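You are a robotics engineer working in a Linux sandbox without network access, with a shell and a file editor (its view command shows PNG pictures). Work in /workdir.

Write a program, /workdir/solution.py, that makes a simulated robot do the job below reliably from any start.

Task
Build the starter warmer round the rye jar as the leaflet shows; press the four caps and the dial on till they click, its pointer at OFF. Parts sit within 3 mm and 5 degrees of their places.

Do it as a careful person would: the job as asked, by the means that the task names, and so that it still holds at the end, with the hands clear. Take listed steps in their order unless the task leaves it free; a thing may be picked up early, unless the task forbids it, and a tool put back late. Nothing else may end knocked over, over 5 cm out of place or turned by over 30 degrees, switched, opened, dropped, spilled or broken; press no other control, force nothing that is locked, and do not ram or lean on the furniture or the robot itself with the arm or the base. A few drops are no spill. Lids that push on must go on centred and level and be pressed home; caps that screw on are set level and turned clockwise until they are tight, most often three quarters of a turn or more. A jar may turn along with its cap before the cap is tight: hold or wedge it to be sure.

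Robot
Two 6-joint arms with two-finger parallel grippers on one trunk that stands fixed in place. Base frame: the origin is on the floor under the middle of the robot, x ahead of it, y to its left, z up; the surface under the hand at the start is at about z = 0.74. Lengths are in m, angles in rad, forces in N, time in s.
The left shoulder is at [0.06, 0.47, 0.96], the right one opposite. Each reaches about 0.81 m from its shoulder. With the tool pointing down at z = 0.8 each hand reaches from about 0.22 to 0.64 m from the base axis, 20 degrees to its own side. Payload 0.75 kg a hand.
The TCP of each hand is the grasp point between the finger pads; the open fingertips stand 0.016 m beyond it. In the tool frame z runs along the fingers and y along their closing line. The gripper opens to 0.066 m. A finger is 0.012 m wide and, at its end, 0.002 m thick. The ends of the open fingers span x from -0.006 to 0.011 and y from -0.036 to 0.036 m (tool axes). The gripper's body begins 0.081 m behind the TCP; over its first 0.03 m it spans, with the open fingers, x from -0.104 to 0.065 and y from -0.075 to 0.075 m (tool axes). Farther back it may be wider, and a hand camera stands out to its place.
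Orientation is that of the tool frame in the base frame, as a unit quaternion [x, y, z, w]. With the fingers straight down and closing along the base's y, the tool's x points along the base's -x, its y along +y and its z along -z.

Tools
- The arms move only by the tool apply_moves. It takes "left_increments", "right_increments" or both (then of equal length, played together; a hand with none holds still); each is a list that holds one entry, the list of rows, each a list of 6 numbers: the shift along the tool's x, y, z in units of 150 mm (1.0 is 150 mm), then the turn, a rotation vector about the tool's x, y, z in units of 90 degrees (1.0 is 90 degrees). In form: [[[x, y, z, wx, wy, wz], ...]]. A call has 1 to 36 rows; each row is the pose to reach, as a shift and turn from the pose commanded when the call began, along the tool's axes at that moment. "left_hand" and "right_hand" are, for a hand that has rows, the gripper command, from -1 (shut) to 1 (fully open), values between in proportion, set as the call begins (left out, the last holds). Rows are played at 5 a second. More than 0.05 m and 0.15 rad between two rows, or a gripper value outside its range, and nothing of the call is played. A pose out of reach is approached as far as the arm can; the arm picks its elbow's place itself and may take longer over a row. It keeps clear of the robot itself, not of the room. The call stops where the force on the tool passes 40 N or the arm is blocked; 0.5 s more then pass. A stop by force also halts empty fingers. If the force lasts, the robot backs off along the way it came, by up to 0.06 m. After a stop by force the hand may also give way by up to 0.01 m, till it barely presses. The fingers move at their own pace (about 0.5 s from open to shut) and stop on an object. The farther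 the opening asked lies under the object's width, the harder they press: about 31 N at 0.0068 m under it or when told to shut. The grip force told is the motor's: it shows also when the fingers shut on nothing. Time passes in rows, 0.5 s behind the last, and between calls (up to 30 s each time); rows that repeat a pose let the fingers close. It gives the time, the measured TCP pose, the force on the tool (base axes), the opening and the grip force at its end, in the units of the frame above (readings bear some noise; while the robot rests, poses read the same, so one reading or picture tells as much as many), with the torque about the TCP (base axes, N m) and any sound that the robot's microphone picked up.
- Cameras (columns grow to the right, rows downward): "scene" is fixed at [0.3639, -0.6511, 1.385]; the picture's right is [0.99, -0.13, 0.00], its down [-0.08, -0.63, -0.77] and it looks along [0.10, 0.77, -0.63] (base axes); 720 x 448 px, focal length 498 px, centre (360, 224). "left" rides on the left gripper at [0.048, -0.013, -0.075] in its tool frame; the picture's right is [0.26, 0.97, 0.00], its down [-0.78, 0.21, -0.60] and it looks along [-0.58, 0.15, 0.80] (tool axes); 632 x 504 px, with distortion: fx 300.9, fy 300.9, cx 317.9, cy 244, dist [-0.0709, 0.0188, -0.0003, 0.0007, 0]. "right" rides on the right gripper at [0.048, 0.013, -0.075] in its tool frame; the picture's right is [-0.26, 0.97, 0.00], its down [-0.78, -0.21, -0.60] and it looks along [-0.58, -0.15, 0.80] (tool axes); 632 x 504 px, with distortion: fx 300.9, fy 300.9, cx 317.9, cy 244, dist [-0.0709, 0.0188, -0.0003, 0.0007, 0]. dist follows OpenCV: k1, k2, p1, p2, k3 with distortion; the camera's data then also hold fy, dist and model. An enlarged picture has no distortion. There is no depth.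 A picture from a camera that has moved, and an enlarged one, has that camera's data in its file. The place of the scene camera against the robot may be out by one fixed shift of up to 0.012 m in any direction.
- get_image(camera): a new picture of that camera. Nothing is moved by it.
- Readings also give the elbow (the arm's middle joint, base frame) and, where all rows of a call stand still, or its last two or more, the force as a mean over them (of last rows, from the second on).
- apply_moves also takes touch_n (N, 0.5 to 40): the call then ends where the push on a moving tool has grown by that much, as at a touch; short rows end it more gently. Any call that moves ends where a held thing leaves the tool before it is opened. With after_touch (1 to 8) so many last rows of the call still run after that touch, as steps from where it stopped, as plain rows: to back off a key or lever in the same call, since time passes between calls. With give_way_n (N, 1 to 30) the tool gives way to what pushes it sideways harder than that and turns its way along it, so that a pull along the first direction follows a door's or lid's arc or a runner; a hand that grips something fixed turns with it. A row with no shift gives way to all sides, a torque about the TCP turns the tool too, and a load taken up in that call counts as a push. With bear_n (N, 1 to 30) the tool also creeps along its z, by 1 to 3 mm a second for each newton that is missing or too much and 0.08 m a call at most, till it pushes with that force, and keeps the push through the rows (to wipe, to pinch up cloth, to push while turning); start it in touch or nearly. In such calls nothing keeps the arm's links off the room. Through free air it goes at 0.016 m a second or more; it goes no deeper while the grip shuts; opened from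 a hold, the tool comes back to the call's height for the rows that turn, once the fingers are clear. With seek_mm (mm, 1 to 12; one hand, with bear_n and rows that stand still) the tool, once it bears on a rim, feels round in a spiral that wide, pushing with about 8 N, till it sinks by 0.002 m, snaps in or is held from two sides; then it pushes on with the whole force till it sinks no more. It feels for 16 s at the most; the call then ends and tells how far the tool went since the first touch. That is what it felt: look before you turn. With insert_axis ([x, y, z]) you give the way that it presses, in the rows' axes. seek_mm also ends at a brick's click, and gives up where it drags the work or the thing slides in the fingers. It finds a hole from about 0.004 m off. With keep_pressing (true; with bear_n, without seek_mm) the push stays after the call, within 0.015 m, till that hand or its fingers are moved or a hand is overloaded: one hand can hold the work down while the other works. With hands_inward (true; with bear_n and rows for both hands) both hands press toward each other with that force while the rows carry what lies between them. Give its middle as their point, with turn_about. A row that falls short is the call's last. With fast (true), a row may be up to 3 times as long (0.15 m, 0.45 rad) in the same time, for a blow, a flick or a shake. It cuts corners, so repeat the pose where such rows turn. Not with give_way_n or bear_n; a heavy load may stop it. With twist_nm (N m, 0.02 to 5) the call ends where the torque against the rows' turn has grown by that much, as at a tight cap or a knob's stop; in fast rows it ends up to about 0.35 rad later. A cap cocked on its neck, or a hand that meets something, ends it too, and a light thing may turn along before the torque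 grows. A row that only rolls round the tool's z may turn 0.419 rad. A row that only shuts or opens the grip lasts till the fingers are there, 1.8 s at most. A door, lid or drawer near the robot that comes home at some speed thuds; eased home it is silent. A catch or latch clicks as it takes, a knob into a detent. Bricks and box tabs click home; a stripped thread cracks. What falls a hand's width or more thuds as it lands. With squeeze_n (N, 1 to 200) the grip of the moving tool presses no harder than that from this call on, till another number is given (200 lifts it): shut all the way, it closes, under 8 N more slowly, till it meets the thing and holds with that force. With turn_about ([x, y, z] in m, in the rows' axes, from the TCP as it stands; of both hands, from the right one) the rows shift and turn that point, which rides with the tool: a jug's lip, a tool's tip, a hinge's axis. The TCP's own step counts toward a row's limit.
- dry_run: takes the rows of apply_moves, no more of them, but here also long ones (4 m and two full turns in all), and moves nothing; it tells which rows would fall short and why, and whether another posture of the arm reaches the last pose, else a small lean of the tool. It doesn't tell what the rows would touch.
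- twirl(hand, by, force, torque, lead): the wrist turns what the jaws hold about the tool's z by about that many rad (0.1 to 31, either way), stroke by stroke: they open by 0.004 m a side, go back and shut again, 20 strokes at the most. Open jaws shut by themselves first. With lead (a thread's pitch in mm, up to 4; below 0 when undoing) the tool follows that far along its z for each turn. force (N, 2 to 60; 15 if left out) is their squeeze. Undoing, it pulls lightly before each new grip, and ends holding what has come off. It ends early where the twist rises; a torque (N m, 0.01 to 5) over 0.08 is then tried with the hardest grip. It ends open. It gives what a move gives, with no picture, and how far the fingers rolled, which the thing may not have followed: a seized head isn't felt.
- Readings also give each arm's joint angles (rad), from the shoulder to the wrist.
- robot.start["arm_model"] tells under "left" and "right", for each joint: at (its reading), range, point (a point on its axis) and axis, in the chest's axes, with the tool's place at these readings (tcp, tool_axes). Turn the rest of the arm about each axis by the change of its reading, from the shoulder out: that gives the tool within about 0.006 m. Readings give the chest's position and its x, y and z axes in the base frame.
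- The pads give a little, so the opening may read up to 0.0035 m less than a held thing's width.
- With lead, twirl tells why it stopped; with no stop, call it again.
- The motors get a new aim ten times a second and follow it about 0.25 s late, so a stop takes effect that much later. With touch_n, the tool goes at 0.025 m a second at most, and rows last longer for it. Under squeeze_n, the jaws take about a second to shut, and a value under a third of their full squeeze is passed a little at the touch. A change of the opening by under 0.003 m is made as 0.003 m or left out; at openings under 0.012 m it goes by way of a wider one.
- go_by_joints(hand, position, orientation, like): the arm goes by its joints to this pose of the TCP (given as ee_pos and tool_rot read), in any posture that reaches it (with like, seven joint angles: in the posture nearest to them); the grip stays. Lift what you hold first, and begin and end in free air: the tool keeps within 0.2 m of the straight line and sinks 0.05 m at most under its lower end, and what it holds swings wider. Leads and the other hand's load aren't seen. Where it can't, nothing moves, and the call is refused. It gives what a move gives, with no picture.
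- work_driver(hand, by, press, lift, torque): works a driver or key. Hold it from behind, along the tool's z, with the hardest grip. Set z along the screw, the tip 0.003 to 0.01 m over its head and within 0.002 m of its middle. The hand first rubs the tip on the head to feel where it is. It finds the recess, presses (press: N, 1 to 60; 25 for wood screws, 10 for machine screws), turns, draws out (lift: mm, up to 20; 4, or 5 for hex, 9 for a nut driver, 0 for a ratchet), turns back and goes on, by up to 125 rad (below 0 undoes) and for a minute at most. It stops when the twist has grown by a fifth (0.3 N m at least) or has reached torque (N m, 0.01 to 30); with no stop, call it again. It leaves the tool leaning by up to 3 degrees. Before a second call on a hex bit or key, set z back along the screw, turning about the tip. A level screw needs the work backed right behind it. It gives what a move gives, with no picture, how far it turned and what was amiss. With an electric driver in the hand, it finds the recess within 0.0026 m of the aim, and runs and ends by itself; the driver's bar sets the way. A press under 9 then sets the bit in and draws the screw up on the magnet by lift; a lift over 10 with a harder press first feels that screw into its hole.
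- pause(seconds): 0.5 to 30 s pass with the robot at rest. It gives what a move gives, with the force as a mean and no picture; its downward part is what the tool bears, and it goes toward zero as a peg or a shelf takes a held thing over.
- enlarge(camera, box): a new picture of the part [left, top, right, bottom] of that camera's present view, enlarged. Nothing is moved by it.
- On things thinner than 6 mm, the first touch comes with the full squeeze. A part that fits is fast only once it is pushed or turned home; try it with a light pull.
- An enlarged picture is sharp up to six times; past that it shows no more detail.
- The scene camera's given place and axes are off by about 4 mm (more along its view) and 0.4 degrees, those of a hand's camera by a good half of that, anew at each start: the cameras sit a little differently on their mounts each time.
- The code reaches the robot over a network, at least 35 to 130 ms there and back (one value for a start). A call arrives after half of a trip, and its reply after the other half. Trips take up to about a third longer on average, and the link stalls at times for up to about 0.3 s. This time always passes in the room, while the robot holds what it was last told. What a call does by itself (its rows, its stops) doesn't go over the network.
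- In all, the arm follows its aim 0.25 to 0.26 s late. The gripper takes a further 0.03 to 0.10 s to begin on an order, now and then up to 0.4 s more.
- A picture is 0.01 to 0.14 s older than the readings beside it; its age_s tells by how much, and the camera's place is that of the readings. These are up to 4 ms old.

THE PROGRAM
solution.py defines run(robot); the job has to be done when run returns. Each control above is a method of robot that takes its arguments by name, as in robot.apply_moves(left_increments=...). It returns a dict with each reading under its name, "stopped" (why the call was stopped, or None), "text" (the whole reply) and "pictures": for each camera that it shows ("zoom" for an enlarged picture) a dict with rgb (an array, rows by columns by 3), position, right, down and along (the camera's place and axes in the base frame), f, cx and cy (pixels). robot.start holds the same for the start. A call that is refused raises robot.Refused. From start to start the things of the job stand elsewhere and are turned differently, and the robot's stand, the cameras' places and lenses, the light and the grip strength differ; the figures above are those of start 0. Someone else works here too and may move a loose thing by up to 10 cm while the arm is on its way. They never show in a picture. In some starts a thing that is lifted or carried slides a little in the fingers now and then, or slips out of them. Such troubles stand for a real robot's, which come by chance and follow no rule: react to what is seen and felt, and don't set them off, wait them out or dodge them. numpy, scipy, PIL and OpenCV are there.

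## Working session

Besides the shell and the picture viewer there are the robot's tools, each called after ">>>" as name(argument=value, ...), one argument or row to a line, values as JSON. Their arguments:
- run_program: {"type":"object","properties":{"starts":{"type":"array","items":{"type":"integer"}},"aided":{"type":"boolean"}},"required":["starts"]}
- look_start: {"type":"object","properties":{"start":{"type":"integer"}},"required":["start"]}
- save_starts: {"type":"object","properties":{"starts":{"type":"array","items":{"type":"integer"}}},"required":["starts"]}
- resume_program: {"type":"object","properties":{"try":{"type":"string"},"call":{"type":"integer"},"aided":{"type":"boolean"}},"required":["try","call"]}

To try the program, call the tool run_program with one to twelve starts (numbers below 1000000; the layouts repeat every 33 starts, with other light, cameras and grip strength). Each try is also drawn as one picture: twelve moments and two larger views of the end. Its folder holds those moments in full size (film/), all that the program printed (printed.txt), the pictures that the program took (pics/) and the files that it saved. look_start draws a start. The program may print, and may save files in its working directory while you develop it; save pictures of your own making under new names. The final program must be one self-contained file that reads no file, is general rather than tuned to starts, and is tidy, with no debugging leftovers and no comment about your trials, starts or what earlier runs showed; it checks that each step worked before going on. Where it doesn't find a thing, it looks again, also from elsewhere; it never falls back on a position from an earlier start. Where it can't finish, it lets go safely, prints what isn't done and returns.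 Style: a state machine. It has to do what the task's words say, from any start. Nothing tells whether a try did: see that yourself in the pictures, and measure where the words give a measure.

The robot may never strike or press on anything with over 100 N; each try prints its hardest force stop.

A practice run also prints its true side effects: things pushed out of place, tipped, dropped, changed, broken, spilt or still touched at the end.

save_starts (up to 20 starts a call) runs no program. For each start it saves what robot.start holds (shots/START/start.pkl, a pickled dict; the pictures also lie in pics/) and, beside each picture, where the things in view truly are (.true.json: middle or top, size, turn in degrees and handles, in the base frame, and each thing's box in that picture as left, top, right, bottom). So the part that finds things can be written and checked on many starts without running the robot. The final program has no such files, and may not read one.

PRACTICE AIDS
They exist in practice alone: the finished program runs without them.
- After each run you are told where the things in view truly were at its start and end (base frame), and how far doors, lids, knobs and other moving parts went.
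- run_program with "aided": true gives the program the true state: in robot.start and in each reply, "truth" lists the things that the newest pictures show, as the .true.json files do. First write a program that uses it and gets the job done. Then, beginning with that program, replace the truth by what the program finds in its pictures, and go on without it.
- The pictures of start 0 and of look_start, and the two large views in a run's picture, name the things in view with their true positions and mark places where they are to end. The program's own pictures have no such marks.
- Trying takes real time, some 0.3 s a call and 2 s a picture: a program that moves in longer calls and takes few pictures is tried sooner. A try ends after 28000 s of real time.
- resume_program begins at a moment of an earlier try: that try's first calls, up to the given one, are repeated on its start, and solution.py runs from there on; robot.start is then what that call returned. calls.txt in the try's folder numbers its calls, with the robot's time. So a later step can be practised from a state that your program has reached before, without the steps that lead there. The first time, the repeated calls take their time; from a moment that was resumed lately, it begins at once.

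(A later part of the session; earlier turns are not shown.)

```bash
cd /workdir && cat src/c_view.py src/d_parts.py
```

```text
# ---------------------------------------------------------------- pictures

WOOD = np.array([180.0, 151.0, 114.0])
# Ranges of the logarithms of red to green, of green, and of blue to green, all against the table's wood.
COLOURS = {"wood": ((-0.07, 0.08), (-0.5, 0.5), (-0.11, 0.11)),
           "white": ((-0.28, -0.07), (0.15, 2), (0.14, 0.42)),
           "steel": ((-0.28, -0.08), (-0.3, 0.5), (0.16, 0.42)),
           "black": ((-0.3, 0.1), (-4, -0.33), (0.05, 0.5)),
           "teal": ((-4, -0.3), (-4, 0.35), (0.02, 0.45)),
           "gold": ((-0.16, 0.22), (-0.9, 1), (-4, -0.28)),
           "orange": ((0.2, 4), (-1.2, 0.5), (-4, 0.05))}


class View:
    """A picture with the pose of its camera. Its features are per-pixel measures of colour."""

    def __init__(self, picture, arm=None):
        self.rgb = np.asarray(picture["rgb"])
        self.size = np.array(self.rgb.shape[1::-1])
        self.focal, self.centre = picture["f"], np.array([picture["cx"], picture["cy"]])
        self.distortion = picture.get("dist")
        axes = np.stack([picture["right"], picture["down"], picture["along"]], 1)
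        self.told = pose(rot(rotvec(axes)), picture["position"])
        self.arm, self.features = arm, {}
        if arm:
            self.joints, self.opening = arm.joints, arm.opening
        self.place()

    def place(self):
        """Sets the camera's pose by what is now known of its arm."""
        self.frame, self.fingers = self.told, []
        if self.arm:
            self.tool = self.arm.tool_at(self.joints)
            self.frame = self.tool @ self.arm.mount
            self.fingers = [Solid(finger(sign, self.opening)).at(self.tool) for sign in (-1, 1)]
        self.eye = self.frame[:3, 3]

    def pixels(self, points):
        seen = (points - self.eye) @ self.frame[:3, :3]
        depth = np.maximum(seen[..., 2], 1e-3)
        x, y = seen[..., 0] / depth, seen[..., 1] / depth
        if self.distortion is not None:
            k1, k2, p1, p2, k3 = self.distortion
            r2 = np.minimum(x * x + y * y, 4)
            gain = 1 + r2 * (k1 + r2 * (k2 + r2 * k3))
            x, y = x * gain + 2 * p1 * x * y + p2 * (r2 + 2 * x * x), y * gain + p1 * (r2 + 2 * y * y) + 2 * p2 * x * y
        return np.stack([x, y], -1) * self.focal + self.centre

    def shows(self, points, screens=(), margin=0.002):
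        """Which points lie in the picture and behind neither a finger nor one of the screens."""
        pixels = self.pixels(points)
        shown = ((pixels > 3) & (pixels < self.size - 4)).all(-1)
        for solid in self.fingers:
            shown &= ~solid.hides(self.eye, points, margin)
        for solid in screens:
            shown &= ~solid.hides(self.eye, points, 0.001)
        return shown

    def shade(self, solids, margin):
        """The part of the picture that some solids cover, widened by so many pixels."""
        image = np.zeros(self.rgb.shape[:2], "u1")
        for solid in solids:
            ahead = solid.corners[(solid.corners - self.eye) @ self.frame[:3, 2] > 0.02]
            if len(ahead):
                cv2.fillConvexPoly(image, cv2.convexHull(self.pixels(ahead).astype("i4")), 1)
        return cv2.dilate(image, np.ones((2 * margin + 1, 2 * margin + 1), "u1"))

    def feature(self, name):
        if name not in self.features:
            if len(self.features) > 2:
                self.features.clear()
            wood = self.arm.wood if self.arm else WOOD
            self.features[name] = colour_feature(self.rgb * (WOOD / wood).astype("f4"), name)
        return self.features[name]

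    def mask(self, colour):
        """Where the picture shows one of the colours, from 0 to 1."""
        logs = np.log(cv2.GaussianBlur(self.rgb.astype("f4"), (0, 0), 0.8) + 3) - np.log(self.arm.wood + 3).astype("f4")
        logs[..., ::2] -= logs[..., 1:2]
        low, high = np.array(COLOURS[colour], "f4").T
        return np.clip(np.minimum(logs - low, high - logs).min(-1) / 0.04 + 0.5, 0, 1)


def colour_feature(rgb, name):
    red, green, blue = cv2.split(rgb)
    if name == "teal":
        return 150 * np.log((green + 25) / (red + 25))
    if name == "gold":
        return 150 * np.log((green + 25) / (blue + 25))
    return {"red": red, "blue": blue}[name]


def sample(image, pixels):
    pixels = np.clip(pixels, -1e4, 1e4).astype("f4")
    return cv2.remap(image, pixels[..., 0], pixels[..., 1], cv2.INTER_LINEAR, borderMode=cv2.BORDER_REPLICATE)


def nearest_edges(image, pixels, normals, signs, reach):
    """Offset along each normal to the best edge of the given sign (0: either), and that edge's strength."""
    steps = np.arange(-reach - 2, reach + 2.01, 0.5)
    across = pixels[:, None] + steps[None, :, None] * normals[:, None]
    along = (normals[:, ::-1] * [-1, 1])[:, None]
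    profile = sum(sample(image, across + k * along) for k in (-1.5, -0.5, 0.5, 1.5)) / 4
    slope = (profile[:, 4:] - profile[:, :-4] + profile[:, 3:-1] - profile[:, 1:-3]) / 3
    slope = np.where(signs[:, None] == 0, abs(slope), slope * signs[:, None])
    inner, steps = slope[:, 1:-1], steps[3:-3]
    merit = np.where((inner >= slope[:, :-2]) & (inner > slope[:, 2:]), inner, 0) * np.exp(-0.5 * (steps / reach) ** 2)
    best, rows = merit.argmax(1), np.arange(len(pixels))
    before, peak, after = (slope[rows, best + k] for k in range(3))
    finer = np.clip(0.5 * (before - after) / np.minimum(before - 2 * peak + after, -1e-6), -1, 1)
    return steps[best] + 0.5 * finer, np.where(merit.max(1) > 0, peak, 0)


def halfway(rgb, pixels, normals):
    """Offset along each normal to where the colour has changed by half; ratios of colours put an edge off that."""
    steps = np.linspace(-2.5, 2.5, 11)
    across = pixels[:, None] + steps[None, :, None] * normals[:, None]
    along = (normals[:, ::-1] * [-1, 1])[:, None]
    profile = sum(sample(rgb, across + k * along).astype(float) for k in (-1.5, -0.5, 0.5, 1.5))
    change = profile[:, -1:] - profile[:, :1]
    share = np.clip(((profile - profile[:, :1]) * change).sum(-1) / ((change ** 2).sum(-1) + 1), 0, 1)
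    return 2.75 - 0.5 * share.sum(1)


# An outline is a list of (feature, sign, rows of point and tangent). With sign 1 the feature is
# higher on the tangent's left as the camera sees it, with -1 lower, with 0 either.

def joined(*pieces):
    """One outline from triples of an outline, the pose at which it stands and the solids that may hide it."""
    def outline(eye):
        for piece, frame, screens in pieces:
            for name, sign, rows in piece(carry(inverse(frame), eye)):
                rows = np.c_[carry(frame, rows[:, :3]), rows[:, 3:] @ frame[:3, :3].T]
                for solid in screens:
                    rows = rows[~solid.hides(eye, rows[:, :3], 0.001)]
                yield name, sign, rows
    return outline


@dataclass
class Fit:
    frame: np.ndarray
    support: float  # the share of the outline in view that was found in the pictures
    count: int  # how many outline points were found
    sought: int  # and how many were in view
    information: np.ndarray


def measure(view, outline, frame, reach, screens):
    """Looks for an outline's edges near where a pose puts them; reach is in pixels."""
    found = []
    for name, sign, rows in outline(carry(inverse(frame), view.eye)):
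        rows = rows[view.shows(carry(frame, rows[:, :3]), screens)]
        if len(rows):
            points = carry(frame, rows[:, :3])
            pixels = view.pixels(points)
            tangents = unit(view.pixels(points + 1e-4 * rows[:, 3:] @ frame[:3, :3].T) - pixels)
            normals = tangents[:, ::-1] * [1, -1]
            offsets, strengths = nearest_edges(view.feature(name), pixels, normals, np.full(len(rows), sign), reach)
            pixels = pixels + offsets[:, None] * normals
            if name in ("teal", "gold"):
                pixels = pixels + halfway(view.rgb, pixels, normals)[:, None] * normals
            found.append(np.c_[rows[:, :3], pixels, normals, strengths])
    return np.vstack(found) if found else np.zeros((0, 8))


def fit(views, outline, guess, spread, reaches, screens=(), prior=None):
    """Moves a pose till its outline lies on the pictures' edges.

    spread is how far the pose may lie from the prior (by default the guess), along and about its own
    axes; reaches are the search distances of the passes, in metres.
    """
    frame, prior = guess, guess if prior is None else prior
    stiffness = np.diag(1 / np.square(spread))
    for reach in reaches:
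        marks = []
        for view in views:
            pixels = np.clip(reach * view.focal / np.linalg.norm(frame[:3, 3] - view.eye), 1.5, 40)
            marks.append((view, pixels, measure(view, outline, frame, pixels, screens)))
        for _ in range(4):
            information, pull, count, total = np.zeros((6, 6)), np.zeros(6), 0, 0
            for view, pixels, rows in marks:
                total += len(rows)
                rows = rows[rows[:, 7] > 1.5]
                points, normals = carry(frame, rows[:, :3]), rows[:, 5:7]
                here = view.pixels(points)
                miss = ((here - rows[:, 3:5]) * normals).sum(1)
                slope = np.stack([((view.pixels(points + 1e-5 * axis) - here) * normals).sum(1) / 1e-5
                                  for axis in frame[:3, :3].T], 1)
                slope = np.c_[slope, np.cross(rows[:, :3], slope)]
                weight = 1 / (1 + (miss / (0.3 * pixels)) ** 2) ** 2 / (0.7 + 0.15 * pixels) ** 2
                information += slope.T @ (slope * weight[:, None])
                pull += slope.T @ (weight * miss)
                count += int(((abs(miss) < 0.4 * pixels) & (rows[:, 7] > 5)).sum())
            pull += stiffness @ untwist(inverse(prior) @ frame)
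            frame = frame @ twist(-np.linalg.solve(information + stiffness, pull))
    return Fit(frame, count / max(total, 1), count, total, information)


class Grid:
    """A level patch of the room, as a picture from above: columns along x, rows along y."""

    def __init__(self, x0, x1, y0, y1, cell):
        self.xs, self.ys, self.cell = np.arange(x0, x1, cell), np.arange(y0, y1, cell), cell

    def points(self, z):
        x, y = np.meshgrid(self.xs, self.ys)
        return np.stack([x, y, np.full_like(x, z)], -1)

    def seen(self, view, image, z):
        """What a view's image shows at each cell at height z, and where it shows anything."""
        points = self.points(z)
        shown = view.shows(points[::3, ::3], margin=0.004).repeat(3, 0).repeat(3, 1)
        return sample(image, view.pixels(points)), shown[:len(self.ys), :len(self.xs)]

    def cells(self, points):
        return np.round((points[..., :2] - (self.xs[0], self.ys[0])) / self.cell).astype(int)

    def covered(self, solid):
        """The cells that lie under a solid."""
        mask = np.zeros((len(self.ys), len(self.xs)), "u1")
        return cv2.fillConvexPoly(mask, cv2.convexHull(self.cells(solid.corners).astype("i4")), 1) > 0

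    def stencil(self, half, yaw=0.0):
        """The x and y of a square of cells, in axes turned by yaw."""
        steps = np.arange(-int(half / self.cell), int(half / self.cell) + 1) * self.cell
        x, y = np.meshgrid(steps, steps)
        return x * np.cos(yaw) + y * np.sin(yaw), y * np.cos(yaw) - x * np.sin(yaw)

    def peaks(self, score, count, distance):
        """The highest cells of a score, each at least so far from the others, as (score, row, column)."""
        score, found = score.copy(), []
        for _ in range(count):
            row, column = np.unravel_index(score.argmax(), score.shape)
            found.append((score[row, column], row, column))
            cv2.circle(score, (int(column), int(row)), int(distance / self.cell), -1e9, -1)
        return found


def spread_over(image, stencil):
    return cv2.filter2D(image.astype("f4"), -1, stencil.astype("f4"), borderType=cv2.BORDER_CONSTANT)


def likeness(image, shown, pattern, area):
    """Normalised correlation of a pattern over its area with the shown part of an image."""
    shown = shown.astype("f4")
    image = (image - image.mean()) / (image.std() + 1e-6) * shown
    cells = spread_over(shown, area) + 1e-3
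    sum_image, sum_pattern = spread_over(image, area), spread_over(shown, pattern * area)
    both = spread_over(image, pattern * area) - sum_image * sum_pattern / cells
    own = spread_over(image * image, area) - sum_image ** 2 / cells
    other = spread_over(shown, pattern ** 2 * area) - sum_pattern ** 2 / cells
    return np.where(cells > 0.6 * area.sum(), both / np.sqrt(np.maximum(own * other, 1)), 0)


# ---------------------------------------------------------------- the things on the table

BASE_TOP = 0.772
RACK_TOP = 0.766
RACK_FLOOR = 0.746
CORNERS = 0.05 * np.array([(1, 1), (-1, 1), (-1, -1), (1, -1)])
QUARTER = np.pi / 2


class Thing:
    """Something on the table. Its frame lies in the middle of its foot, unless its kind says otherwise."""
    period = 0.0  # the turn after which it looks the same; 0 for a round thing
    floor = TABLE  # the height of its frame where it waits
    levels = (0.0,)  # the heights in its frame at which its pattern is seen
    least = 0.75  # the likeness to its pattern that a find must have
    grips = ((0.0, 0.0, np.arange(0, 360, 15) * DEG),)  # where it may be held, and which ways the hand may face
    lowest = 0.0025  # how far down the fingertips go on it
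    bite = 0.004  # how far behind the fingertips it lies
    spare = 0.016  # how much wider than its width the fingers open
    tilts = (-20, 45)  # how far, in degrees, the hand that holds it may tilt
    lift = 0.012  # how far it goes straight up from where it waits
    clicks = False  # whether it has to be pressed on till it clicks
    racked = False  # whether it waits upright in a rack
    swing = 0.03  # how far it may have turned between the fingers, as far as a picture can tell

    def __init__(self, frame):
        self.frame = self.home = frame
        self.riders = []  # the things that stand in it or on it

    def move(self, frame):
        """Notes a new pose, for its riders too."""
        for rider in self.riders:
            rider.frame = frame @ inverse(self.frame) @ rider.frame
        self.frame = frame

    def bodies(self):
        return [solid.at(self.frame) for solid in self.solids]

    @classmethod
    def opening(cls):
        return min(cls.width + cls.spare, WIDEST)

    @classmethod
    @lru_cache(maxsize=None)
    def skin(cls):
        return np.vstack([solid.skin() for solid in cls.solids])

    @classmethod
    def holds(cls, tilt):
        """The poses, in its own frame, at which a hand with this tilt can hold it."""
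        for x, y, facings in cls.grips:
            for facing in facings:
                hold = pointing_down((0, 0, 0), facing, tilt)
                pad = carry(hold, [0.0005, 0, FINGERTIP - cls.bite])
                hold[:3, 3] = x - pad[0], y - pad[1], cls.lowest + FINGERTIP * np.cos(tilt) + 0.0065 * abs(np.sin(tilt))
                yield hold

    @classmethod
    def fits_hand(cls, hold):
        """Whether the gripper's body and the camera stay clear of it."""
        body = hand_balls(WIDEST)[hand_balls(WIDEST)[:, 3] > 0]
        return all((solid.gap(carry(hold, body[:, :3])) > body[:, 3]).all() for solid in cls.solids)

    @classmethod
    def yaws(cls):
        return np.arange(0, cls.period, 5 * DEG) if cls.period else np.zeros(1)

    @classmethod
    def mosaic(cls, views, grid):
        """How much of the thing's colour the views show at each cell, and which cells they show."""
        total, count = 0, 0
        for view in views:
            mask = view.mask(cls.colour)
            images, shown = zip(*[grid.seen(view, mask, cls.floor + level) for level in cls.levels])
            total, count = total + np.min(images, 0) * np.all(shown, 0), count + np.all(shown, 0)
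        return total / np.maximum(count, 1), count > 0

    @classmethod
    def pattern(cls, x, y):
        """How it looks from above, and the area that this pattern covers."""
        return 1.0 * (np.hypot(x, y) < cls.radius), 1.0 * (np.hypot(x, y) < cls.radius + 0.01)

    @classmethod
    def turned(cls, frame, views):
        """Settles the turn of a find whose pattern does not tell it."""
        return frame


class Leaflet(Thing):
    """Its frame lies in the middle of its front edge."""
    name, colour, radius, period = "leaflet", "wood", 0.21, 2 * np.pi
    least = 0.5
    solids = [Solid([(x, y, z) for x, z in ((0, 0), (0.15, 0.28), (0.3, 0)) for y in (-0.215, 0.215)])]

    @classmethod
    def yaws(cls):
        return np.arange(-30, 31, 2) * DEG

    @classmethod
    def pattern(cls, x, y):
        return 1.0 - (x > 0) * (abs(y) < 0.203), 1.0 * (abs(x - 0.01) < 0.03) * (abs(y) < 0.23)

    @staticmethod
    def outline(eye):
        return [("blue", 1, segment((0, 0.19, 0), (0, -0.19, 0), 60))]


class Base(Thing):
    """Its frame lies in the middle of the ring, on the top face, with the dial's panel toward -y."""
    name, radius, period, floor = "base", 0.145, 2 * np.pi, BASE_TOP
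    solids = [block(-0.068, 0.068, -0.125, 0.068, TABLE - BASE_TOP, 0)]
    least = 0.4
    # It is held by the outer wall of a socket.
    grips = ([(0.063 * np.sign(x), y, (QUARTER, -QUARTER)) for x, y in CORNERS]
             + [(x, 0.063, (0, np.pi)) for x in (-0.05, 0.05)])
    width, spare, lowest, bite, height, tilts = 0.01, 0.011, -0.006, 0.006, 0.0, (-20, 35)

    @classmethod
    def mosaic(cls, views, grid):
        return brightest(views, grid, "blue", cls.floor)

    @classmethod
    def pattern(cls, x, y):
        socket = (abs(abs(x) - 0.05) < 0.0095) & (abs(abs(y) - 0.05) < 0.0095)
        panel = (abs(x) < 0.062) & (abs(y + 0.093) < 0.027)
        beyond = np.maximum(abs(x) - 0.068, abs(y + 0.0285) - 0.0965)
        return (beyond < 0) * (1 - 0.9 * socket - 0.25 * panel), 1.0 * (beyond < 0.015)

    @staticmethod
    def outline(eye):
        return [("blue", 1, rectangle(-0.068, 0.068, -0.125, 0.068, 0, 0.01, 0.005)),
                ("blue", -1, rectangle(-0.0618, 0.0618, -0.12, -0.0663, 0, 0.003, 0.006)),
                ("blue", -1, np.vstack([square(0.0095, 0, 0.002, 0.004, x, y) for x, y in CORNERS]))]


class PaneRack(Thing):
    name, radius, period, levels = "pane rack", 0.106, np.pi, (RACK_TOP - TABLE,)
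    least = 0.4
    solids = [slab(0.055, 0.09, 0, RACK_TOP - TABLE)]
    slots = 0.045 * (np.arange(4) - 1.5)

    @classmethod
    def mosaic(cls, views, grid):
        return brightest(views, grid, "red", RACK_TOP, most=1.35 * WOOD[0])

    @classmethod
    def pattern(cls, x, y):
        slot = (abs(x) < 0.046) & (abs(y[..., None] - cls.slots).min(-1) < 0.004)
        beyond = np.maximum(abs(x) - 0.055, abs(y) - 0.09)
        return (beyond < 0) * (1 - 1.2 * slot), 1.0 * (beyond < 0.008)

    @classmethod
    def outline(cls, eye):
        z = RACK_TOP - TABLE
        return [("red", 1, rectangle(-0.0545, 0.0545, -0.0895, 0.0895, z, 0.004, 0.005)),
                ("red", -1, np.vstack([rectangle(-0.047, 0.047, y - 0.003, y + 0.003, z, 0.001, 0.008) for y in cls.slots]))]


class PostRack(Thing):
    """It is known by the posts that stand in it."""
    name, colour, radius, period, least = "post rack", "teal", 0.085, np.pi, 0.4
    levels = (0.035, 0.055, 0.075, 0.095, 0.115)
    solids = [slab(0.024, 0.1, 0, RACK_TOP - TABLE)]
    slots = 0.05 * (np.arange(4) - 1.5)

    @classmethod
    def yaws(cls):
        return np.arange(0, 180, 2) * DEG

    @classmethod
    def pattern(cls, x, y):
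        post = (abs(x) < 0.009) & (abs(y[..., None] - cls.slots).min(-1) < 0.009)
        return 1.0 * post, 1.0 * (abs(x) < 0.022) * (abs(y) < 0.1)

    @classmethod
    def outline(cls, eye):
        return joined(*[(Post.outline, flat(0, y, RACK_FLOOR - TABLE), ()) for y in cls.slots])(eye)


class Dial(Thing):
    """Its pointer lies along x."""
    name, colour, radius, height = "dial", "orange", 0.013, 0.017
    levels = (0.004, 0.016)
    least, width, lowest, bite, clicks = 0.6, 0.026, 0.004, 0.006, True
    solids = [drum(radius, 0, height)]
    shape = Shape(lathe((radius, 0), (radius, height - MM), (radius - MM, height)))

    @classmethod
    def outline(cls, eye):
        pointer = rectangle(0.002, 0.0125, -0.001, 0.001, cls.height, 0.001, 0.0008)
        return [("teal", -1, cls.shape.silhouette(eye)), ("red", -1, pointer[abs(pointer[:, 3]) > 0.5])]

    @classmethod
    def turned(cls, frame, views):
        rings = carry(frame, [arc(radius, cls.height, 90)[:, :3] for radius in (0.005, 0.007, 0.009, 0.0105)])
        light = sum(np.where(view.shows(rings), sample(view.feature("red"), view.pixels(rings)), 255) for view in views)
        return frame @ flat(yaw=(light.sum(0).argmin() + 0.5) * 4 * DEG)


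class Plate(Thing):
    name, colour, radius, height = "heat plate", "steel", 0.029, 0.012
    levels = (height,)
    least, width, lowest, bite = 0.8, 0.058, 0.0045, 0.003
    solids = [drum(radius, 0, height)]

    @classmethod
    def outline(cls, eye):
        return [("blue", 1, arc(0.02755, cls.height, 72))]


class Jar(Thing):
    name, colour, radius, height = "jar", "gold", 0.027, 0.076
    levels = (0.066, 0.075)
    least, width, lowest, bite = 0.6, 0.054, 0.054, 0.012
    solids = [drum(radius, 0, height)]
    shape = Shape(lathe((0.0257, 0.065), (0.0257, height - MM), (0.0247, height)))

    @classmethod
    def outline(cls, eye):
        return [("gold", 1, cls.shape.silhouette(eye))]


class Post(Thing):
    name, colour, radius, period, floor = "post", "teal", 0.009, QUARTER, RACK_FLOOR
    shoulder, height, racked = 0.118, 0.134, True
    levels = (0.03, 0.05, 0.07, 0.09, 0.11)
    solids = [slab(0.008, 0.008, 0, shoulder), drum(0.003, shoulder, height)]
    grips = ((0.0, 0.0, np.arange(4) * QUARTER),)
    least, width, spare, lowest, bite, tilts, lift = 0.4, 0.016, 0.012, 0.075, FINGERTIP, (-25, 10), 0.028
    shape = Shape(solids[0].corners)

    @classmethod
    def yaws(cls):
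        return np.zeros(1)

    @classmethod
    def outline(cls, eye):
        """The long edges of the faces that show their colour, the foot, and the far ends of the prongs."""
        rows = cls.shape.silhouette(eye, 0.0008, graze=0.012)
        upright, top = abs(rows[:, 5]) > 0.5, rows[:, 2] > cls.shoulder - MM
        prong = (abs(rows[:, :2]).min(1) > 0.0042) & (abs(rows[:, :2]).min(1) < 0.0075)
        far = rows[:, :2] @ unit(eye[:2]) < -0.005
        return [("teal", 1, np.vstack([rows[upright][::4], rows[~upright & ~top], rows[~upright & top & prong & far]]))]


class Pane(Thing):
    """Its face lies along x and z."""
    name, period, floor, height, racked = "pane", np.pi, RACK_FLOOR, 0.096, True
    solids = [slab(0.0455, 0.0015, 0, height)]
    grips = ((0.0, 0.0, (0, np.pi)),)
    width, spare, lowest, bite, tilts, lift, swing = 0.003, 0.011, 0.062, FINGERTIP, (-25, 15), 0.028, 0.004

    @classmethod
    def outline(cls, eye):
        """The strip of its top edge with the nearer bevel; its faces are hardly seen."""
        bends = [(-0.03, cls.height), (0.02, cls.height), (0.0425, cls.height), (0.0455, cls.height - 0.003)]
        rim = np.array([(x, -0.0015, z) for x, z in bends] + [(x, 0.0015, z) for x, z in bends[::-1]])
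        rim[:, :2] *= -1 if eye[0] < 0 else 1
        return [("teal", 1, np.vstack([segment(a, b, count) for a, b, count in zip(rim, rim[1:], (12, 16, 3, 8, 3, 16, 12))]))]


class Frame(Thing):
    name, colour, radius, height, period = "top frame", "white", 0.087, 0.008, QUARTER
    levels = (height,)
    solids = [block(0.038, 0.061, -0.061, 0.061, 0, 0.008).at(flat(yaw=k * QUARTER)) for k in range(4)]
    grips = [(0.0495 * np.cos(a), 0.0495 * np.sin(a), (a + QUARTER, a - QUARTER)) for a in np.arange(4) * QUARTER]
    width, lowest, bite, tilts = 0.023, 0.0015, 0.003, (-20, 25)

    @classmethod
    def pattern(cls, x, y):
        out = np.maximum(abs(x), abs(y))
        return 1.0 * (out > 0.038) * (out < 0.061), 1.0 * (out < 0.07)

    @classmethod
    def outline(cls, eye):
        return [("blue", 1, square(0.0606, cls.height, 0.008, 0.004)),
                ("blue", -1, np.vstack([square(0.0384, cls.height, 0.003, 0.004)]
                                       + [arc(0.0038, cls.height, 10, x, y) for x, y in CORNERS]))]


class Cap(Thing):
    name, colour, radius, height = "cap", "black", 0.009, 0.012
    levels = (0.002, 0.011)
    width, lowest, clicks = 0.018, 0.0035, True
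    solids = [drum(radius, 0, height)]
    shape = Shape(lathe((radius, 0), (radius, height - 1.2 * MM), (radius - 1.2 * MM, height)))

    @classmethod
    def outline(cls, eye):
        return [("red", -1, cls.shape.silhouette(eye))]


class Lid(Thing):
    name, colour, radius, height, period = "lid", "teal", 0.057, 0.03, QUARTER
    levels = (0.009,)
    width, lowest, bite = 0.02, 0.014, 0.007
    solids = [slab(0.043, 0.043, 0, 0.01), drum(0.01, 0.01, height)]
    shape = Shape(np.vstack([lathe((0.0118, 0.0058), (0.0118, 0.008), (0.011, 0.009), facets=32) + (x, y, 0)
                             for x, y in 0.62 * CORNERS]))

    @classmethod
    def pattern(cls, x, y):
        beyond = np.hypot(np.maximum(abs(x) - 0.031, 0), np.maximum(abs(y) - 0.031, 0)) - 0.012
        return 1.0 * (beyond < 0), 1.0 * (beyond < 0.012)

    @classmethod
    def outline(cls, eye):
        return [("teal", 1, cls.shape.silhouette(eye, 0.003))]


def brightest(views, grid, feature, z, most=np.inf):
    """The brightest that any of the views shows at each cell, and which cells they show."""
    images, shown = zip(*[grid.seen(view, cv2.GaussianBlur(view.feature(feature), (0, 0), view.focal / 400), z)
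                          for view in views])
    return np.minimum(np.max(np.multiply(images, shown), 0), most), np.any(shown, 0)


def candidates(kind, views, area, count, others=()):
    """The places in an area (x from, to, y from, to) that look most like a kind of thing, off the other solids."""
    grid = Grid(*area, np.clip(kind.radius / 40, 0.0015, 0.004))
    image, shown = kind.mosaic(views, grid)
    yaws = kind.yaws()
    scores = np.array([likeness(image, shown, *kind.pattern(*grid.stencil(kind.radius + 0.025, yaw))) for yaw in yaws])
    best = scores.max(0)
    for solid in others:
        best[grid.covered(solid)] = 0
    return [(score, flat(grid.xs[column], grid.ys[row], kind.floor, yaws[scores[:, row, column].argmax()]))
            for score, row, column in grid.peaks(best, count, kind.radius * 1.5) if score > kind.least]
```

```bash
cd /workdir && cat src/e_bench.py src/f_plan.py
```

```text
# ---------------------------------------------------------------- the bench

WORKSPACE = (0.2, 0.84, -0.54, 0.56)
TABLE_TOP = block(0, 1.2, -1, 1, 0.6, TABLE)
NEIGHBOURS = [block(0.2, 1, 0.54, 1, TABLE, 0.86), block(0.7, 1, -1, -0.36, TABLE, 1.0)]
UNSURVEYED = [block(0.2, 0.75, -0.6, 0.6, TABLE, 0.885),
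              Solid([(x, y, z) for x, z in ((0.62, TABLE), (0.78, 1.04), (1.0, TABLE)) for y in (-1, 1)])]
SURVEY_SPOTS = {"left": ((0.33, 0.05), (0.55, 0.05), (0.66, 0.15), (0.6, 0.33), (0.35, 0.33)),
                "right": ((0.33, -0.02), (0.55, -0.02), (0.62, -0.25), (0.38, -0.25))}
# Height, distance toward the shoulder, and in degrees how far round the base and how far turned the camera is.
BASE_POSTURES = ((0.32, 0.1, 0, 0), (0.25, 0.14, 70, -50), (0.25, 0.05, 0, -115), (0.24, 0.24, 0, -20),
                 (0.3, 0.18, -60, -30), (0.25, 0.14, -70, 60), (0.25, 0.05, 0, 115), (0.3, 0.18, 60, 40))
COARSE = np.array([8, 5, 3, 2, 1.2, 1]) * MM
FINE = np.array([3, 2, 1.2, 1, 1]) * MM


def clearance(bulk, solids, enough=0.03):
    """The least room between some balls and some solids, told up to what is enough."""
    least = enough
    for solid in solids:
        low, high = solid.corners.min(0) - enough, solid.corners.max(0) + enough
        near = bulk[((bulk[:, :3] + bulk[:, 3:] > low) & (bulk[:, :3] - bulk[:, 3:] < high)).all(1)]
        if len(near):
            least = min(least, (solid.gap(near[:, :3]) - near[:, 3]).min())
    return least


class Clutter:
    """All that is neither bare table nor a known thing, taken to stand some centimetres high."""
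    top = TABLE + 0.05

    def __init__(self, views, solids):
        self.grid = grid = Grid(*WORKSPACE, 0.004)
        bare, steepest = np.zeros((2, len(grid.ys), len(grid.xs)))
        for view in views:
            wood, shown = grid.seen(view, view.mask("wood"), TABLE)
            hidden = grid.seen(view, view.shade(solids, 6), TABLE)[0] > 0
            steep = shown * np.where(hidden, 0.01, unit(view.eye - grid.points(TABLE))[..., 2])
            bare, steepest = np.where(steep > steepest, np.maximum(wood, hidden), bare), np.maximum(steep, steepest)
        patches = cv2.connectedComponents(cv2.morphologyEx((bare > 0.5).astype("u1"), cv2.MORPH_OPEN, np.ones((3, 3), "u1")))[1]
        taken = (patches != np.bincount(patches[patches > 0]).argmax()).astype("u1")
        taken = cv2.morphologyEx(taken, cv2.MORPH_OPEN, np.ones((4, 4), "u1"))
        taken[[0, -1]] = taken[:, [0, -1]] = 1
        self.distance = (cv2.distanceTransform(1 - taken, cv2.DIST_L2, 5) - cv2.distanceTransform(taken, cv2.DIST_L2, 5)) * grid.cell
        self.corners = np.array([(WORKSPACE[0], WORKSPACE[2], TABLE), (WORKSPACE[1], WORKSPACE[3], self.top)])

    def gap(self, points):
        column, row = np.clip(self.grid.cells(points), 0, np.array(self.distance.shape[::-1]) - 1).T
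        return np.maximum(self.distance[row, column], points[:, 2] - self.top)


class Bench:
    """What is known of the things on the table, and the means to look at them and to move among them."""

    def __init__(self, robot):
        self.robot = robot
        self.left, self.right = self.arms = Arm(robot, "left"), Arm(robot, "right")
        self.lenses = {arm: robot.start["pictures"][arm.name] for arm in self.arms}
        self.base, self.clutter = None, None
        self.things, self.parked = [], set()
        self.stands, self.sightings = [], []  # the poses that the base has had, and how the hands saw it there

    def all(self, kind):
        return [thing for thing in self.things if isinstance(thing, kind)]

    def carrier(self, thing):
        """What a thing stands in or on, or None where that is the table."""
        return next((other for other in self.things if thing in other.riders), None)

    def lifted(self, thing):
        if self.carrier(thing):
            self.carrier(thing).riders.remove(thing)

    def bodies(self, *without):
        return [solid for thing in self.things if thing not in without for solid in thing.bodies()]

    def obstacles(self, *without):
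        return [TABLE_TOP] + NEIGHBOURS + ([self.clutter] if self.clutter else UNSURVEYED) + self.bodies(*without)

    # ---- moving

    def route(self, arm, goal, hand, solids):
        """The lowest way up, across and down to a set of joint readings that keeps clear, or None."""
        def room(path):
            return clearance(np.vstack([arm.bulk(joints, hand) for joints in path]), solids)

        def rise(joints, height):
            tool = arm.tool_at(joints)
            count = int(np.ceil(max(height - tool[2, 3], 0) / 0.03))
            return [joints] + [arm.drawn_in(raised(tool, (height - tool[2, 3]) * (k + 1) / count)) for k in range(count)]

        ends = min(room([arm.joints]), room([goal]))
        best = None
        for height in np.arange(min(arm.tool[2, 3], arm.tool_at(goal)[2, 3]), 1.14, 0.025):
            up, down = rise(arm.joints, height), rise(goal, height)[::-1]
            if any(joints is None for joints in up + down):
                break
            across = list(np.linspace(up[-1], down[0], int(abs(down[0] - up[-1]).max() / 0.04) + 2))
            free = min(room(across) - 0.01, room(up + down))
            if best is None or free > best[0] + 0.001:
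                best = free, up[1:] + up[-1:] * (len(up) > 1) + across[-1:] * (1 + (len(down) > 1)) + down[1:]
            if free > min(0.015, ends - 0.001) and room(across) > 0.02:
                break
        return best[1] if best and best[0] > min(0, ends - 0.011) else None

    def travel(self, arm, goal, opening=None):
        """Takes an arm, with what it holds, to a set of joint readings; the other arm gets out of the way first."""
        other = self.left if arm is self.right else self.right
        if other not in self.parked and self.base:
            self.park(other)
        self.go(arm, goal, opening)

    def go(self, arm, goal, opening=None):
        hand = hand_balls(round(max(arm.opening, opening or 0), 3))
        if arm.load:
            hand = np.vstack([hand, balls(carry(inverse(arm.hold), arm.load.skin()), 0)])
        path = None if goal is None else self.route(arm, goal, hand, self.obstacles(arm.load))
        if path is None:
            raise Setback(f"there is no clear way for the {arm.name} arm")
        self.parked.discard(arm)
        arm.pursue(path, rest=2, opening=opening)

    def park(self, arm):
        self.go(arm, arm.solve(pointing_down((0.33, 0.45 * arm.side, 1.06), 0)))
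        self.parked.add(arm)

    # ---- looking

    def picture(self, arm, around=None, margin=0.02):
        """A new picture from a hand at rest; enlarged, where points are given, to what lies round them."""
        if around is None:
            return View(self.robot.get_image(camera=arm.name)["pictures"][arm.name], arm)
        whole = View(self.lenses[arm], arm)
        pixels = whole.pixels(around)
        pad = margin * whole.focal / np.linalg.norm(around.mean(0) - whole.eye)
        low, high = np.clip(pixels.min(0) - pad, 0, whole.size), np.clip(pixels.max(0) + pad, 0, whole.size)
        size = whole.size * np.clip(((high - low) / whole.size).max(), 1 / 5, 1)
        corner = np.clip((low + high - size) / 2, 0, whole.size - size)
        box = [int(round(value)) for value in (*corner, *corner + size)]
        return View(self.robot.enlarge(camera=arm.name, box=box)["pictures"]["zoom"], arm)

    def face(self, arm, target, height, away=0.0, round_by=0.0, turn=0.0, opening=WIDEST):
        """Shows a point to a hand's camera, from a height over it and some way toward the shoulder."""
        bearing = arm.bearing(target)
        for extra in np.arange(0, 0.3, 0.02):
            eye = target + height * UP - rot([0, 0, bearing + round_by]) @ [away, 0, 0] - rot([0, 0, bearing]) @ [extra, 0, 0]
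            joints = arm.solve(arm.looking(eye, target, bearing + turn))
            if joints is not None and clearance(arm.bulk(joints, hand_balls(WIDEST)), self.obstacles()) > 0.015:
                self.travel(arm, joints, opening)
                return True
        return False

    def screens(self, thing):
        """The solids that can hide a part of a thing."""
        foot = thing.frame[2, 3]
        return [solid for other in self.things if other is not thing and not isinstance(other, Pane)
                for solid in other.bodies() if solid.corners[:, 2].max() > foot + 0.005]

    # ---- calibration

    def glimpse_base(self, view, middle, half):
        """The base as one picture shows it, allowing for a camera whose pose is known only roughly."""
        grid = Grid(middle[0] - half, middle[0] + half, middle[1] - half, middle[1] + half, 0.004)
        image, shown = Base.mosaic([view], grid)
        yaws = Base.yaws()
        scores = np.array([likeness(image, shown, *Base.pattern(*grid.stencil(0.165, yaw))) for yaw in yaws])
        fits = []
        for sector in np.split(np.arange(len(yaws)), 6):
            for score, row, column in grid.peaks(scores[sector].max(0), 2, 0.05):
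                if score > 0.6 * scores.max():
                    yaw = yaws[sector[scores[sector, row, column].argmax()]]
                    fits.append(fit([view], Base.outline, flat(grid.xs[column], grid.ys[row], BASE_TOP, yaw),
                                    [0.03] * 3 + [0.1] * 3, np.array([10, 7, 4, 2.5, 1.5, 1]) * MM))
        best = max(fits, key=lambda found: found.count * found.support, default=None)
        return best if best and best.support > 0.65 and best.count > 90 else None

    def search_base(self):
        for arm, x, y in ((self.left, 0.46, 0.08), (self.left, 0.56, 0.1), (self.left, 0.38, 0.02),
                          (self.right, 0.5, -0.1), (self.left, 0.48, 0.25), (self.right, 0.4, -0.2)):
            other = self.left if arm is self.right else self.right
            if other not in self.parked:
                self.park(other)
            if self.face(arm, np.array([x, y, BASE_TOP]), 0.36, 0.1, opening=0):
                found = self.glimpse_base(self.picture(arm), (x, y), 0.3)
                if found:
                    self.base = self.base or Base(found.frame)
                    self.base.move(level(found.frame, BASE_TOP))
                    return
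        raise Setback("the base is not in sight")

    def sight_base(self, arm, count):
        """Measures the base from so many postures of an arm, and corrects the arm's errors by them."""
        middle, seen = carry(self.base.frame, [0, -0.0285, 0]), 0
        for height, away, round_by, turn in BASE_POSTURES:
            if seen == count or not self.face(arm, middle, height, away, round_by * DEG, turn * DEG, opening=0):
                continue
            view = self.picture(arm, self.base.bodies()[0].corners, 0.015 if seen > 2 else 0.04)
            found = self.glimpse_base(view, middle, 0.2)
            if found:
                seen += 1
                spread = np.linalg.inv(found.information) + np.diag([0.2 * MM] * 3 + [0.0007] * 3) ** 2
                self.sightings.append((arm, view.joints, inverse(view.frame) @ found.frame, len(self.stands) - 1,
                                       np.linalg.cholesky(np.linalg.inv(spread)).T))
                self.adjust()
        if seen < count * 0.6:
            raise Lost(self.base, f"is not seen well enough by the {arm.name} camera")

    def calibrate(self, count):
        """Measures the base where it now stands with both hands."""
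        self.stands.append(self.base.frame)
        for arm in self.arms:
            self.sight_base(arm, count)

    def adjust(self):
        """Finds the encoder offsets, camera mounts and base poses that explain all sightings of the base."""
        stands, split = self.stands, 2 * len(ERRORS)
        spreads = np.r_[ERRORS, ERRORS, np.ones(3 * len(stands))]

        def misses(values):
            for arm, errors in zip(self.arms, (values * spreads)[:split].reshape(2, -1)):
                arm.correct(errors)
            self.stands = [stand @ flat(x, y, 0, yaw) for stand, (x, y, yaw) in zip(stands, values[split:].reshape(-1, 3))]
            return np.concatenate([values] + [weight @ untwist(inverse(arm.tool_at(joints) @ arm.mount @ seen) @ self.stands[k])
                                              for arm, joints, seen, k, weight in self.sightings])

        values = np.r_[self.left.errors, self.right.errors, np.zeros(3 * len(stands))] / spreads
        misses(least_squares(misses, values, x_scale="jac", loss="soft_l1", f_scale=2, max_nfev=12).x)
        self.base.move(self.stands[-1])

    # ---- finding things

    def overview(self, arm, spots):
        """Pictures from high above some places on the table."""
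        return [self.picture(arm) for x, y in spots
                if self.face(arm, np.array([x, y, TABLE]), 0.38, 0.08, 0, -arm.bearing((x, y)))]

    def learn_wood(self, arm, views):
        grid = Grid(0.3, 0.64, -0.3, 0.33, 0.005)
        seen = [grid.seen(view, view.rgb.astype("f4"), TABLE) for view in views]
        arm.wood = np.median(np.vstack([image[shown] for image, shown in seen]), 0)

    def find(self, kind, views, area, count, others):
        """Up to so many things of a kind in an area, apart from some other solids."""
        things = []
        for _, frame in candidates(kind, views, area, count, others):
            frame = kind.turned(frame, views)
            spread = [0.004, 0.004, 1e-5, 1e-5, 1e-5, 0.05]
            things.append(kind(fit(views, kind.outline, frame, spread, COARSE[1:4], self.screens(kind(frame))).frame))
        return things

    def take_stock(self, views):
        """Finds all things in the pictures; returns the names of those that are missing."""
        self.things, missing = [self.base], []
        for view in views:
            view.place()
        for kind, count in ((Leaflet, 1), (Lid, 1), (Frame, 1), (Jar, 1), (PostRack, 1), (PaneRack, 1), (Plate, 1),
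                            (Dial, 1), (Cap, 4)):
            found = self.find(kind, views, WORKSPACE, count, self.bodies())
            self.things += found
            missing += [kind.name] * (count - len(found))
        for rack_kind, kind in ((PostRack, Post), (PaneRack, Pane)):
            for rack in self.all(rack_kind):
                rack.riders = [kind(rack.frame @ flat(0, y, RACK_FLOOR - TABLE)) for y in rack.slots]
                self.things += rack.riders
        if not missing:
            self.clutter = Clutter(views, self.bodies())
        return missing

    def relocate(self, thing):
        """Looks for a thing from above: round its last place, and then all over the table."""
        if isinstance(thing, Base):
            return self.search_base()
        x, y = thing.frame[:2, 3]
        nearer = min(self.arms, key=lambda arm: np.linalg.norm(arm.shoulder[:2] - (x, y)))
        rounds = ((nearer, ((x, y), (x - 0.08, y + 0.06), (x + 0.05, y - 0.06))),
                  *((arm, SURVEY_SPOTS[arm.name]) for arm in self.arms))
        views = []
        for arm, spots in rounds:
            views += self.overview(arm, spots)
            found = views and self.find(type(thing), views, WORKSPACE, 1, self.bodies(thing, *thing.riders))
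            if found:
                turn = wrap(yaw_of(found[0].frame) - yaw_of(thing.frame), thing.period or 2 * np.pi)
                return thing.move(flat(*found[0].frame[:3, 3], yaw_of(thing.frame) + turn))
        raise Lost(thing, "is nowhere to be seen")


# ---------------------------------------------------------------- planning

SOCKET_DEPTH = 0.0205
SHOULDERS = Post.shoulder - SOCKET_DEPTH  # how high the frame lies over the base
HOVER = 0.018  # how high over its way in a part is first held
LEAST_BEND = 0.56  # the elbow's reading at the longest reach that leaves room to correct


@dataclass(eq=False)
class Seat:
    """A part's place on the base."""
    kind: type
    place: np.ndarray
    rise: float  # how far the part goes in
    period: float  # the turn after which the part fits again; 0 if it fits at any turn
    part: Thing = None  # what has been put there
    done: bool = False  # whether that sits as it should

    def targets(self, base):
        turns = np.arange(0, 2 * np.pi - 1e-6, self.period or 15 * DEG)
        return [(0.0, base @ self.place @ flat(yaw=yaw)) for yaw in turns]


def leaflet_steps():
    """The seats of the leaflet's steps 2 to 9. Within a step the order is free."""
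    return [[Seat(Dial, flat(0.035, -0.093, 0.001, QUARTER), 0.011, 2 * np.pi)],
            [Seat(Plate, flat(z=MM), 0.003, 0)],
            [Seat(Jar, flat(z=MM + Plate.height), 0.0, 0)],
            [Seat(Post, flat(x, y, -SOCKET_DEPTH), SOCKET_DEPTH, QUARTER) for x, y in CORNERS],
            [Seat(Pane, flat(yaw=k * QUARTER) @ flat(0, 0.05, MM), SHOULDERS - MM, np.pi) for k in range(4)],
            [Seat(Frame, flat(z=SHOULDERS), Post.height - Post.shoulder, QUARTER)],
            [Seat(Cap, flat(x, y, SHOULDERS + Frame.height), 0.008, 0) for x, y in CORNERS],
            [Seat(Lid, flat(z=SHOULDERS + Frame.height - 0.0058), 0.006, QUARTER)]]


@dataclass
class Plan:
    """One arm's way to take a part and put it somewhere."""
    cost: float
    arm: Arm
    part: Thing
    hold: np.ndarray  # the tool's pose in the part's frame
    target: np.ndarray  # the part's pose at the end


def standing_off(kind, hold):
    """The hold drawn back along the fingers till their tips are well over the part."""
    return hold @ flat(z=(kind.height - kind.lowest + 0.016) / hold[2, 2])


def strain(arm, tools, opening, solids):
    """How awkward some tool poses are for an arm; endless where it cannot take them or would touch something."""
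    postures = []
    for tool in tools:
        postures.append(arm.solve(tool))
        if postures[-1] is None or postures[-1][2] < LEAST_BEND:
            return np.inf
    postures = np.array(postures)
    bulk = np.vstack([arm.bulk(joints, hand_balls(opening)) for joints in postures])
    if clearance(bulk, solids) < 0.0005:
        return np.inf
    tight = max(0.0, 1 - clearance(bulk + [0, 0, 0.007, 0], solids) / 0.008)
    stretched, straight = max(0.0, 1.0 - postures[:, 2].min()), max(0.0, 0.7 - postures[:, 4].min())
    near_end = max(0.0, abs(postures[:, 5]).max() - 2.6)
    return 4 * tight + 12 * stretched ** 2 + 20 * (straight ** 2 + near_end) + 0.05 * (postures[0, [3, 5]] ** 2).sum()


def best_plan(bench, parts, targets, rise=0.0, limit=np.inf, dragged=None):
    """The easiest way for either arm to put one of some parts at one of some poses, or None.

    The targets are pairs of a cost and a pose, the cheapest first. Where the part is only the handle by which
    a thing is dragged, the hand must be able to go there in a straight line.
    """
    kind, best, known = type(parts[0]), None, {}
    moving = [dragged, *dragged.riders] if dragged else []
    for degrees in sorted(range(kind.tilts[0], kind.tilts[1] + 1, 5), key=abs):
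        tilting = (degrees / 15) ** 2
        if tilting + targets[0][0] >= limit:
            break
        holds = [hold for hold in kind.holds(degrees * DEG) if kind.fits_hand(hold)]
        for part, arm, hold in itertools.product(parts, bench.arms, holds):
            tool = part.frame @ hold
            taking = tilting + strain(arm, (tool, raised(tool, part.lift), part.frame @ standing_off(kind, hold)),
                                      kind.opening(), bench.obstacles(part))
            for cost, target in targets:
                if taking + cost >= limit:
                    break
                end = target @ hold
                key = arm.name, (end.round(4) + 0.0).tobytes()
                if key not in known:
                    known[key] = strain(arm, [raised(end, up) for up in (0, rise / 2, rise + HOVER)], kind.opening(),
                                        bench.obstacles(part, *moving))
                if taking + cost + known[key] < limit and (not dragged or arm.line(tool, end)):
                    limit = taking + cost + known[key]
                    best = Plan(limit, arm, part, hold, target)
    return best


class Floor:
    """How far each spot of the table lies from the clutter, and from each of some things."""

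    def __init__(self, bench, things):
        self.grid = grid = bench.clutter.grid
        free = [~np.any([grid.covered(solid) for solid in thing.bodies()], 0) for thing in things]
        self.maps = np.array([bench.clutter.distance + 0.005] + [
            (cv2.distanceTransform(cells.astype("u1"), cv2.DIST_L2, 5) - 0.5) * grid.cell for cells in free])

    def room(self, points):
        """The least distance of each set of points from the clutter and from each thing."""
        column, row = np.moveaxis(np.clip(self.grid.cells(points), 0, np.array(self.maps.shape[:0:-1]) - 1), -1, 0)
        return self.maps[:, row, column].min(-1)


def reaches(bench, places):
    """How far some places lie from the left and from the right shoulder."""
    return [np.linalg.norm(places[..., :2] - arm.shoulder[:2], axis=-1) for arm in bench.arms]


def excess(length, easy, unit_of_cost):
    return (np.maximum(length - easy, 0) / unit_of_cost) ** 2


def placed(poses, points):
    """Points of a thing, seen from above, at each of some rows of x, y and yaw."""
    spots = (poses[..., :1] + 1j * poses[..., 1:2]) + np.exp(1j * poses[..., 2:]) * (points[:, 0] + 1j * points[:, 1])
    return np.stack([spots.real, spots.imag], -1)


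def awkwardness(bench, thing, poses):
    """What it would cost to work with the base, or a rack, at some rows of x, y and yaw."""
    if isinstance(thing, Base):
        left, right = reaches(bench, poses)
        return excess(left, 0.49, 0.018) + np.minimum(excess(right, 0.57, 0.022), 10) + excess(right, 0.64, 0.08)
    slots = carry(inverse(thing.frame), [rider.frame[:3, 3] for rider in thing.riders])
    strayed = np.linalg.norm(poses[:, :2] - thing.home[:2, 3], axis=1) > 0.038
    strayed |= abs(wrap(poses[:, 2] - yaw_of(thing.home))) > 17 * DEG
    return excess(reaches(bench, placed(poses, slots))[0].max(1), 0.585, 0.012) + 1000 * strayed


def plan_drag(bench, thing):
    """A drag that brings the base, or a rack, within easier reach, with the things in its way; or None."""
    others = [other for other in bench.things if other is not thing and not bench.carrier(other)]
    floor = Floor(bench, others)
    loose = np.array([False] + [hasattr(other, "width") and other is not bench.base for other in others])
    low, high = thing.solids[0].corners.min(0), thing.solids[0].corners.max(0)
    rim = rectangle(low[0], high[0], low[1], high[1], 0, -0.004, 0.012)
    now = np.array([*thing.frame[:2, 3], yaw_of(thing.frame)])
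    shifts, turns = (np.arange(-30, 31) * 0.01, np.arange(-90, 91, 15)) if thing is bench.base else (
        np.arange(-8, 9) * 0.005, np.arange(-15, 16, 5))
    moves = np.array(list(itertools.product(shifts, shifts, turns * DEG)))
    costs = awkwardness(bench, thing, now + moves) + 6 * np.hypot(*moves.T[:2]) + abs(moves[:, 2])
    limit = awkwardness(bench, thing, now[None])[0] - 1
    margins = np.minimum(0.012, floor.room(placed(now, rim)) - 0.003)[:, None]
    order = np.argsort(costs)[:np.count_nonzero(costs < limit)]
    order = order[~(floor.room(placed(now + moves[order], rim[::3])) < margins)[~loose].any(0)][:3000]
    blocked = np.any([floor.room(placed(now + share * moves[order], rim)) < margins for share in np.linspace(0, 1, 16)], 0)
    costs = costs[order] + np.where(loose, 1.5, np.inf)[:, None].repeat(len(order), 1).sum(0, where=blocked)
    goals = [(k, flat(*(now + moves[order[k]])[:2], thing.floor, (now + moves[order[k]])[2]))
             for k in np.argsort(costs)[:np.count_nonzero(costs < limit)][:600]]
    handle = min(thing.riders if thing is not bench.base else [thing], key=lambda part: reaches(bench, part.frame[:, 3])[0])
    targets = [(costs[k], goal @ inverse(thing.frame) @ handle.frame) for k, goal in goals]
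    plan = targets and best_plan(bench, [handle], targets, limit=limit + 6, dragged=thing)
    if not plan:
        return None, []
    chosen = next(k for (k, _), (_, target) in zip(goals, targets) if target is plan.target)
    return plan, [other for other, hit in zip(others, blocked[1:, chosen]) if hit]


def free_spots(bench, part, cost_at, keep_off=()):
    """Some good places on the table for a part, well apart, as pairs of cost and pose."""
    floor = Floor(bench, [thing for thing in bench.things if thing is not part] + list(keep_off))
    room = floor.maps.min(0) - part.radius
    costs = cost_at(floor.grid.points(TABLE)) + excess(-room, -0.045, 0.015) + 1000 * (room < 0.014)
    return [(-score, flat(floor.grid.xs[column], floor.grid.ys[row], TABLE, yaw_of(part.frame)))
            for score, row, column in floor.grid.peaks(-costs, 10, 0.03) if score > -1000]


def turned_about(spots):
    return [(cost, spot @ flat(yaw=turn * DEG)) for cost, spot in spots for turn in (0, 30, -30, 60, -60, 90, -90, 180)]


def plan_aside(bench, part, drag, thing):
    """A way to put a part out of the way of a drag."""
    goal = drag.target @ inverse(drag.part.frame) @ thing.frame
    swept = [type(thing)(between(thing.frame, goal, share)) for share in np.linspace(0, 1, 8)]

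    def cost_at(places):
        return excess(np.minimum(*reaches(bench, places)), 0.5, 0.04) + 4 * np.linalg.norm(places - part.frame[:3, 3], axis=-1)

    spots = free_spots(bench, part, cost_at, swept)
    return best_plan(bench, [part], turned_about(spots)) if spots else None


def plan_relay(bench, parts, seat, limit):
    """A way to hand a part on, by way of the table, to the arm that can reach its seat; or None."""
    part, best = min(parts, key=lambda part: abs(part.frame[1, 3])), None
    start = part.frame
    for _, spot in free_spots(bench, part, lambda places: excess(np.maximum(*reaches(bench, places)), 0.55, 0.03)):
        first = best_plan(bench, [part], turned_about([(0.0, spot)]), limit=limit)
        if first:
            part.frame = first.target
            second = best_plan(bench, [part], seat.targets(bench.base.frame), seat.rise, limit - first.cost)
            part.frame = start
            if second and second.arm is not first.arm:
                best, limit = first, first.cost + second.cost - 0.5
    return best
```

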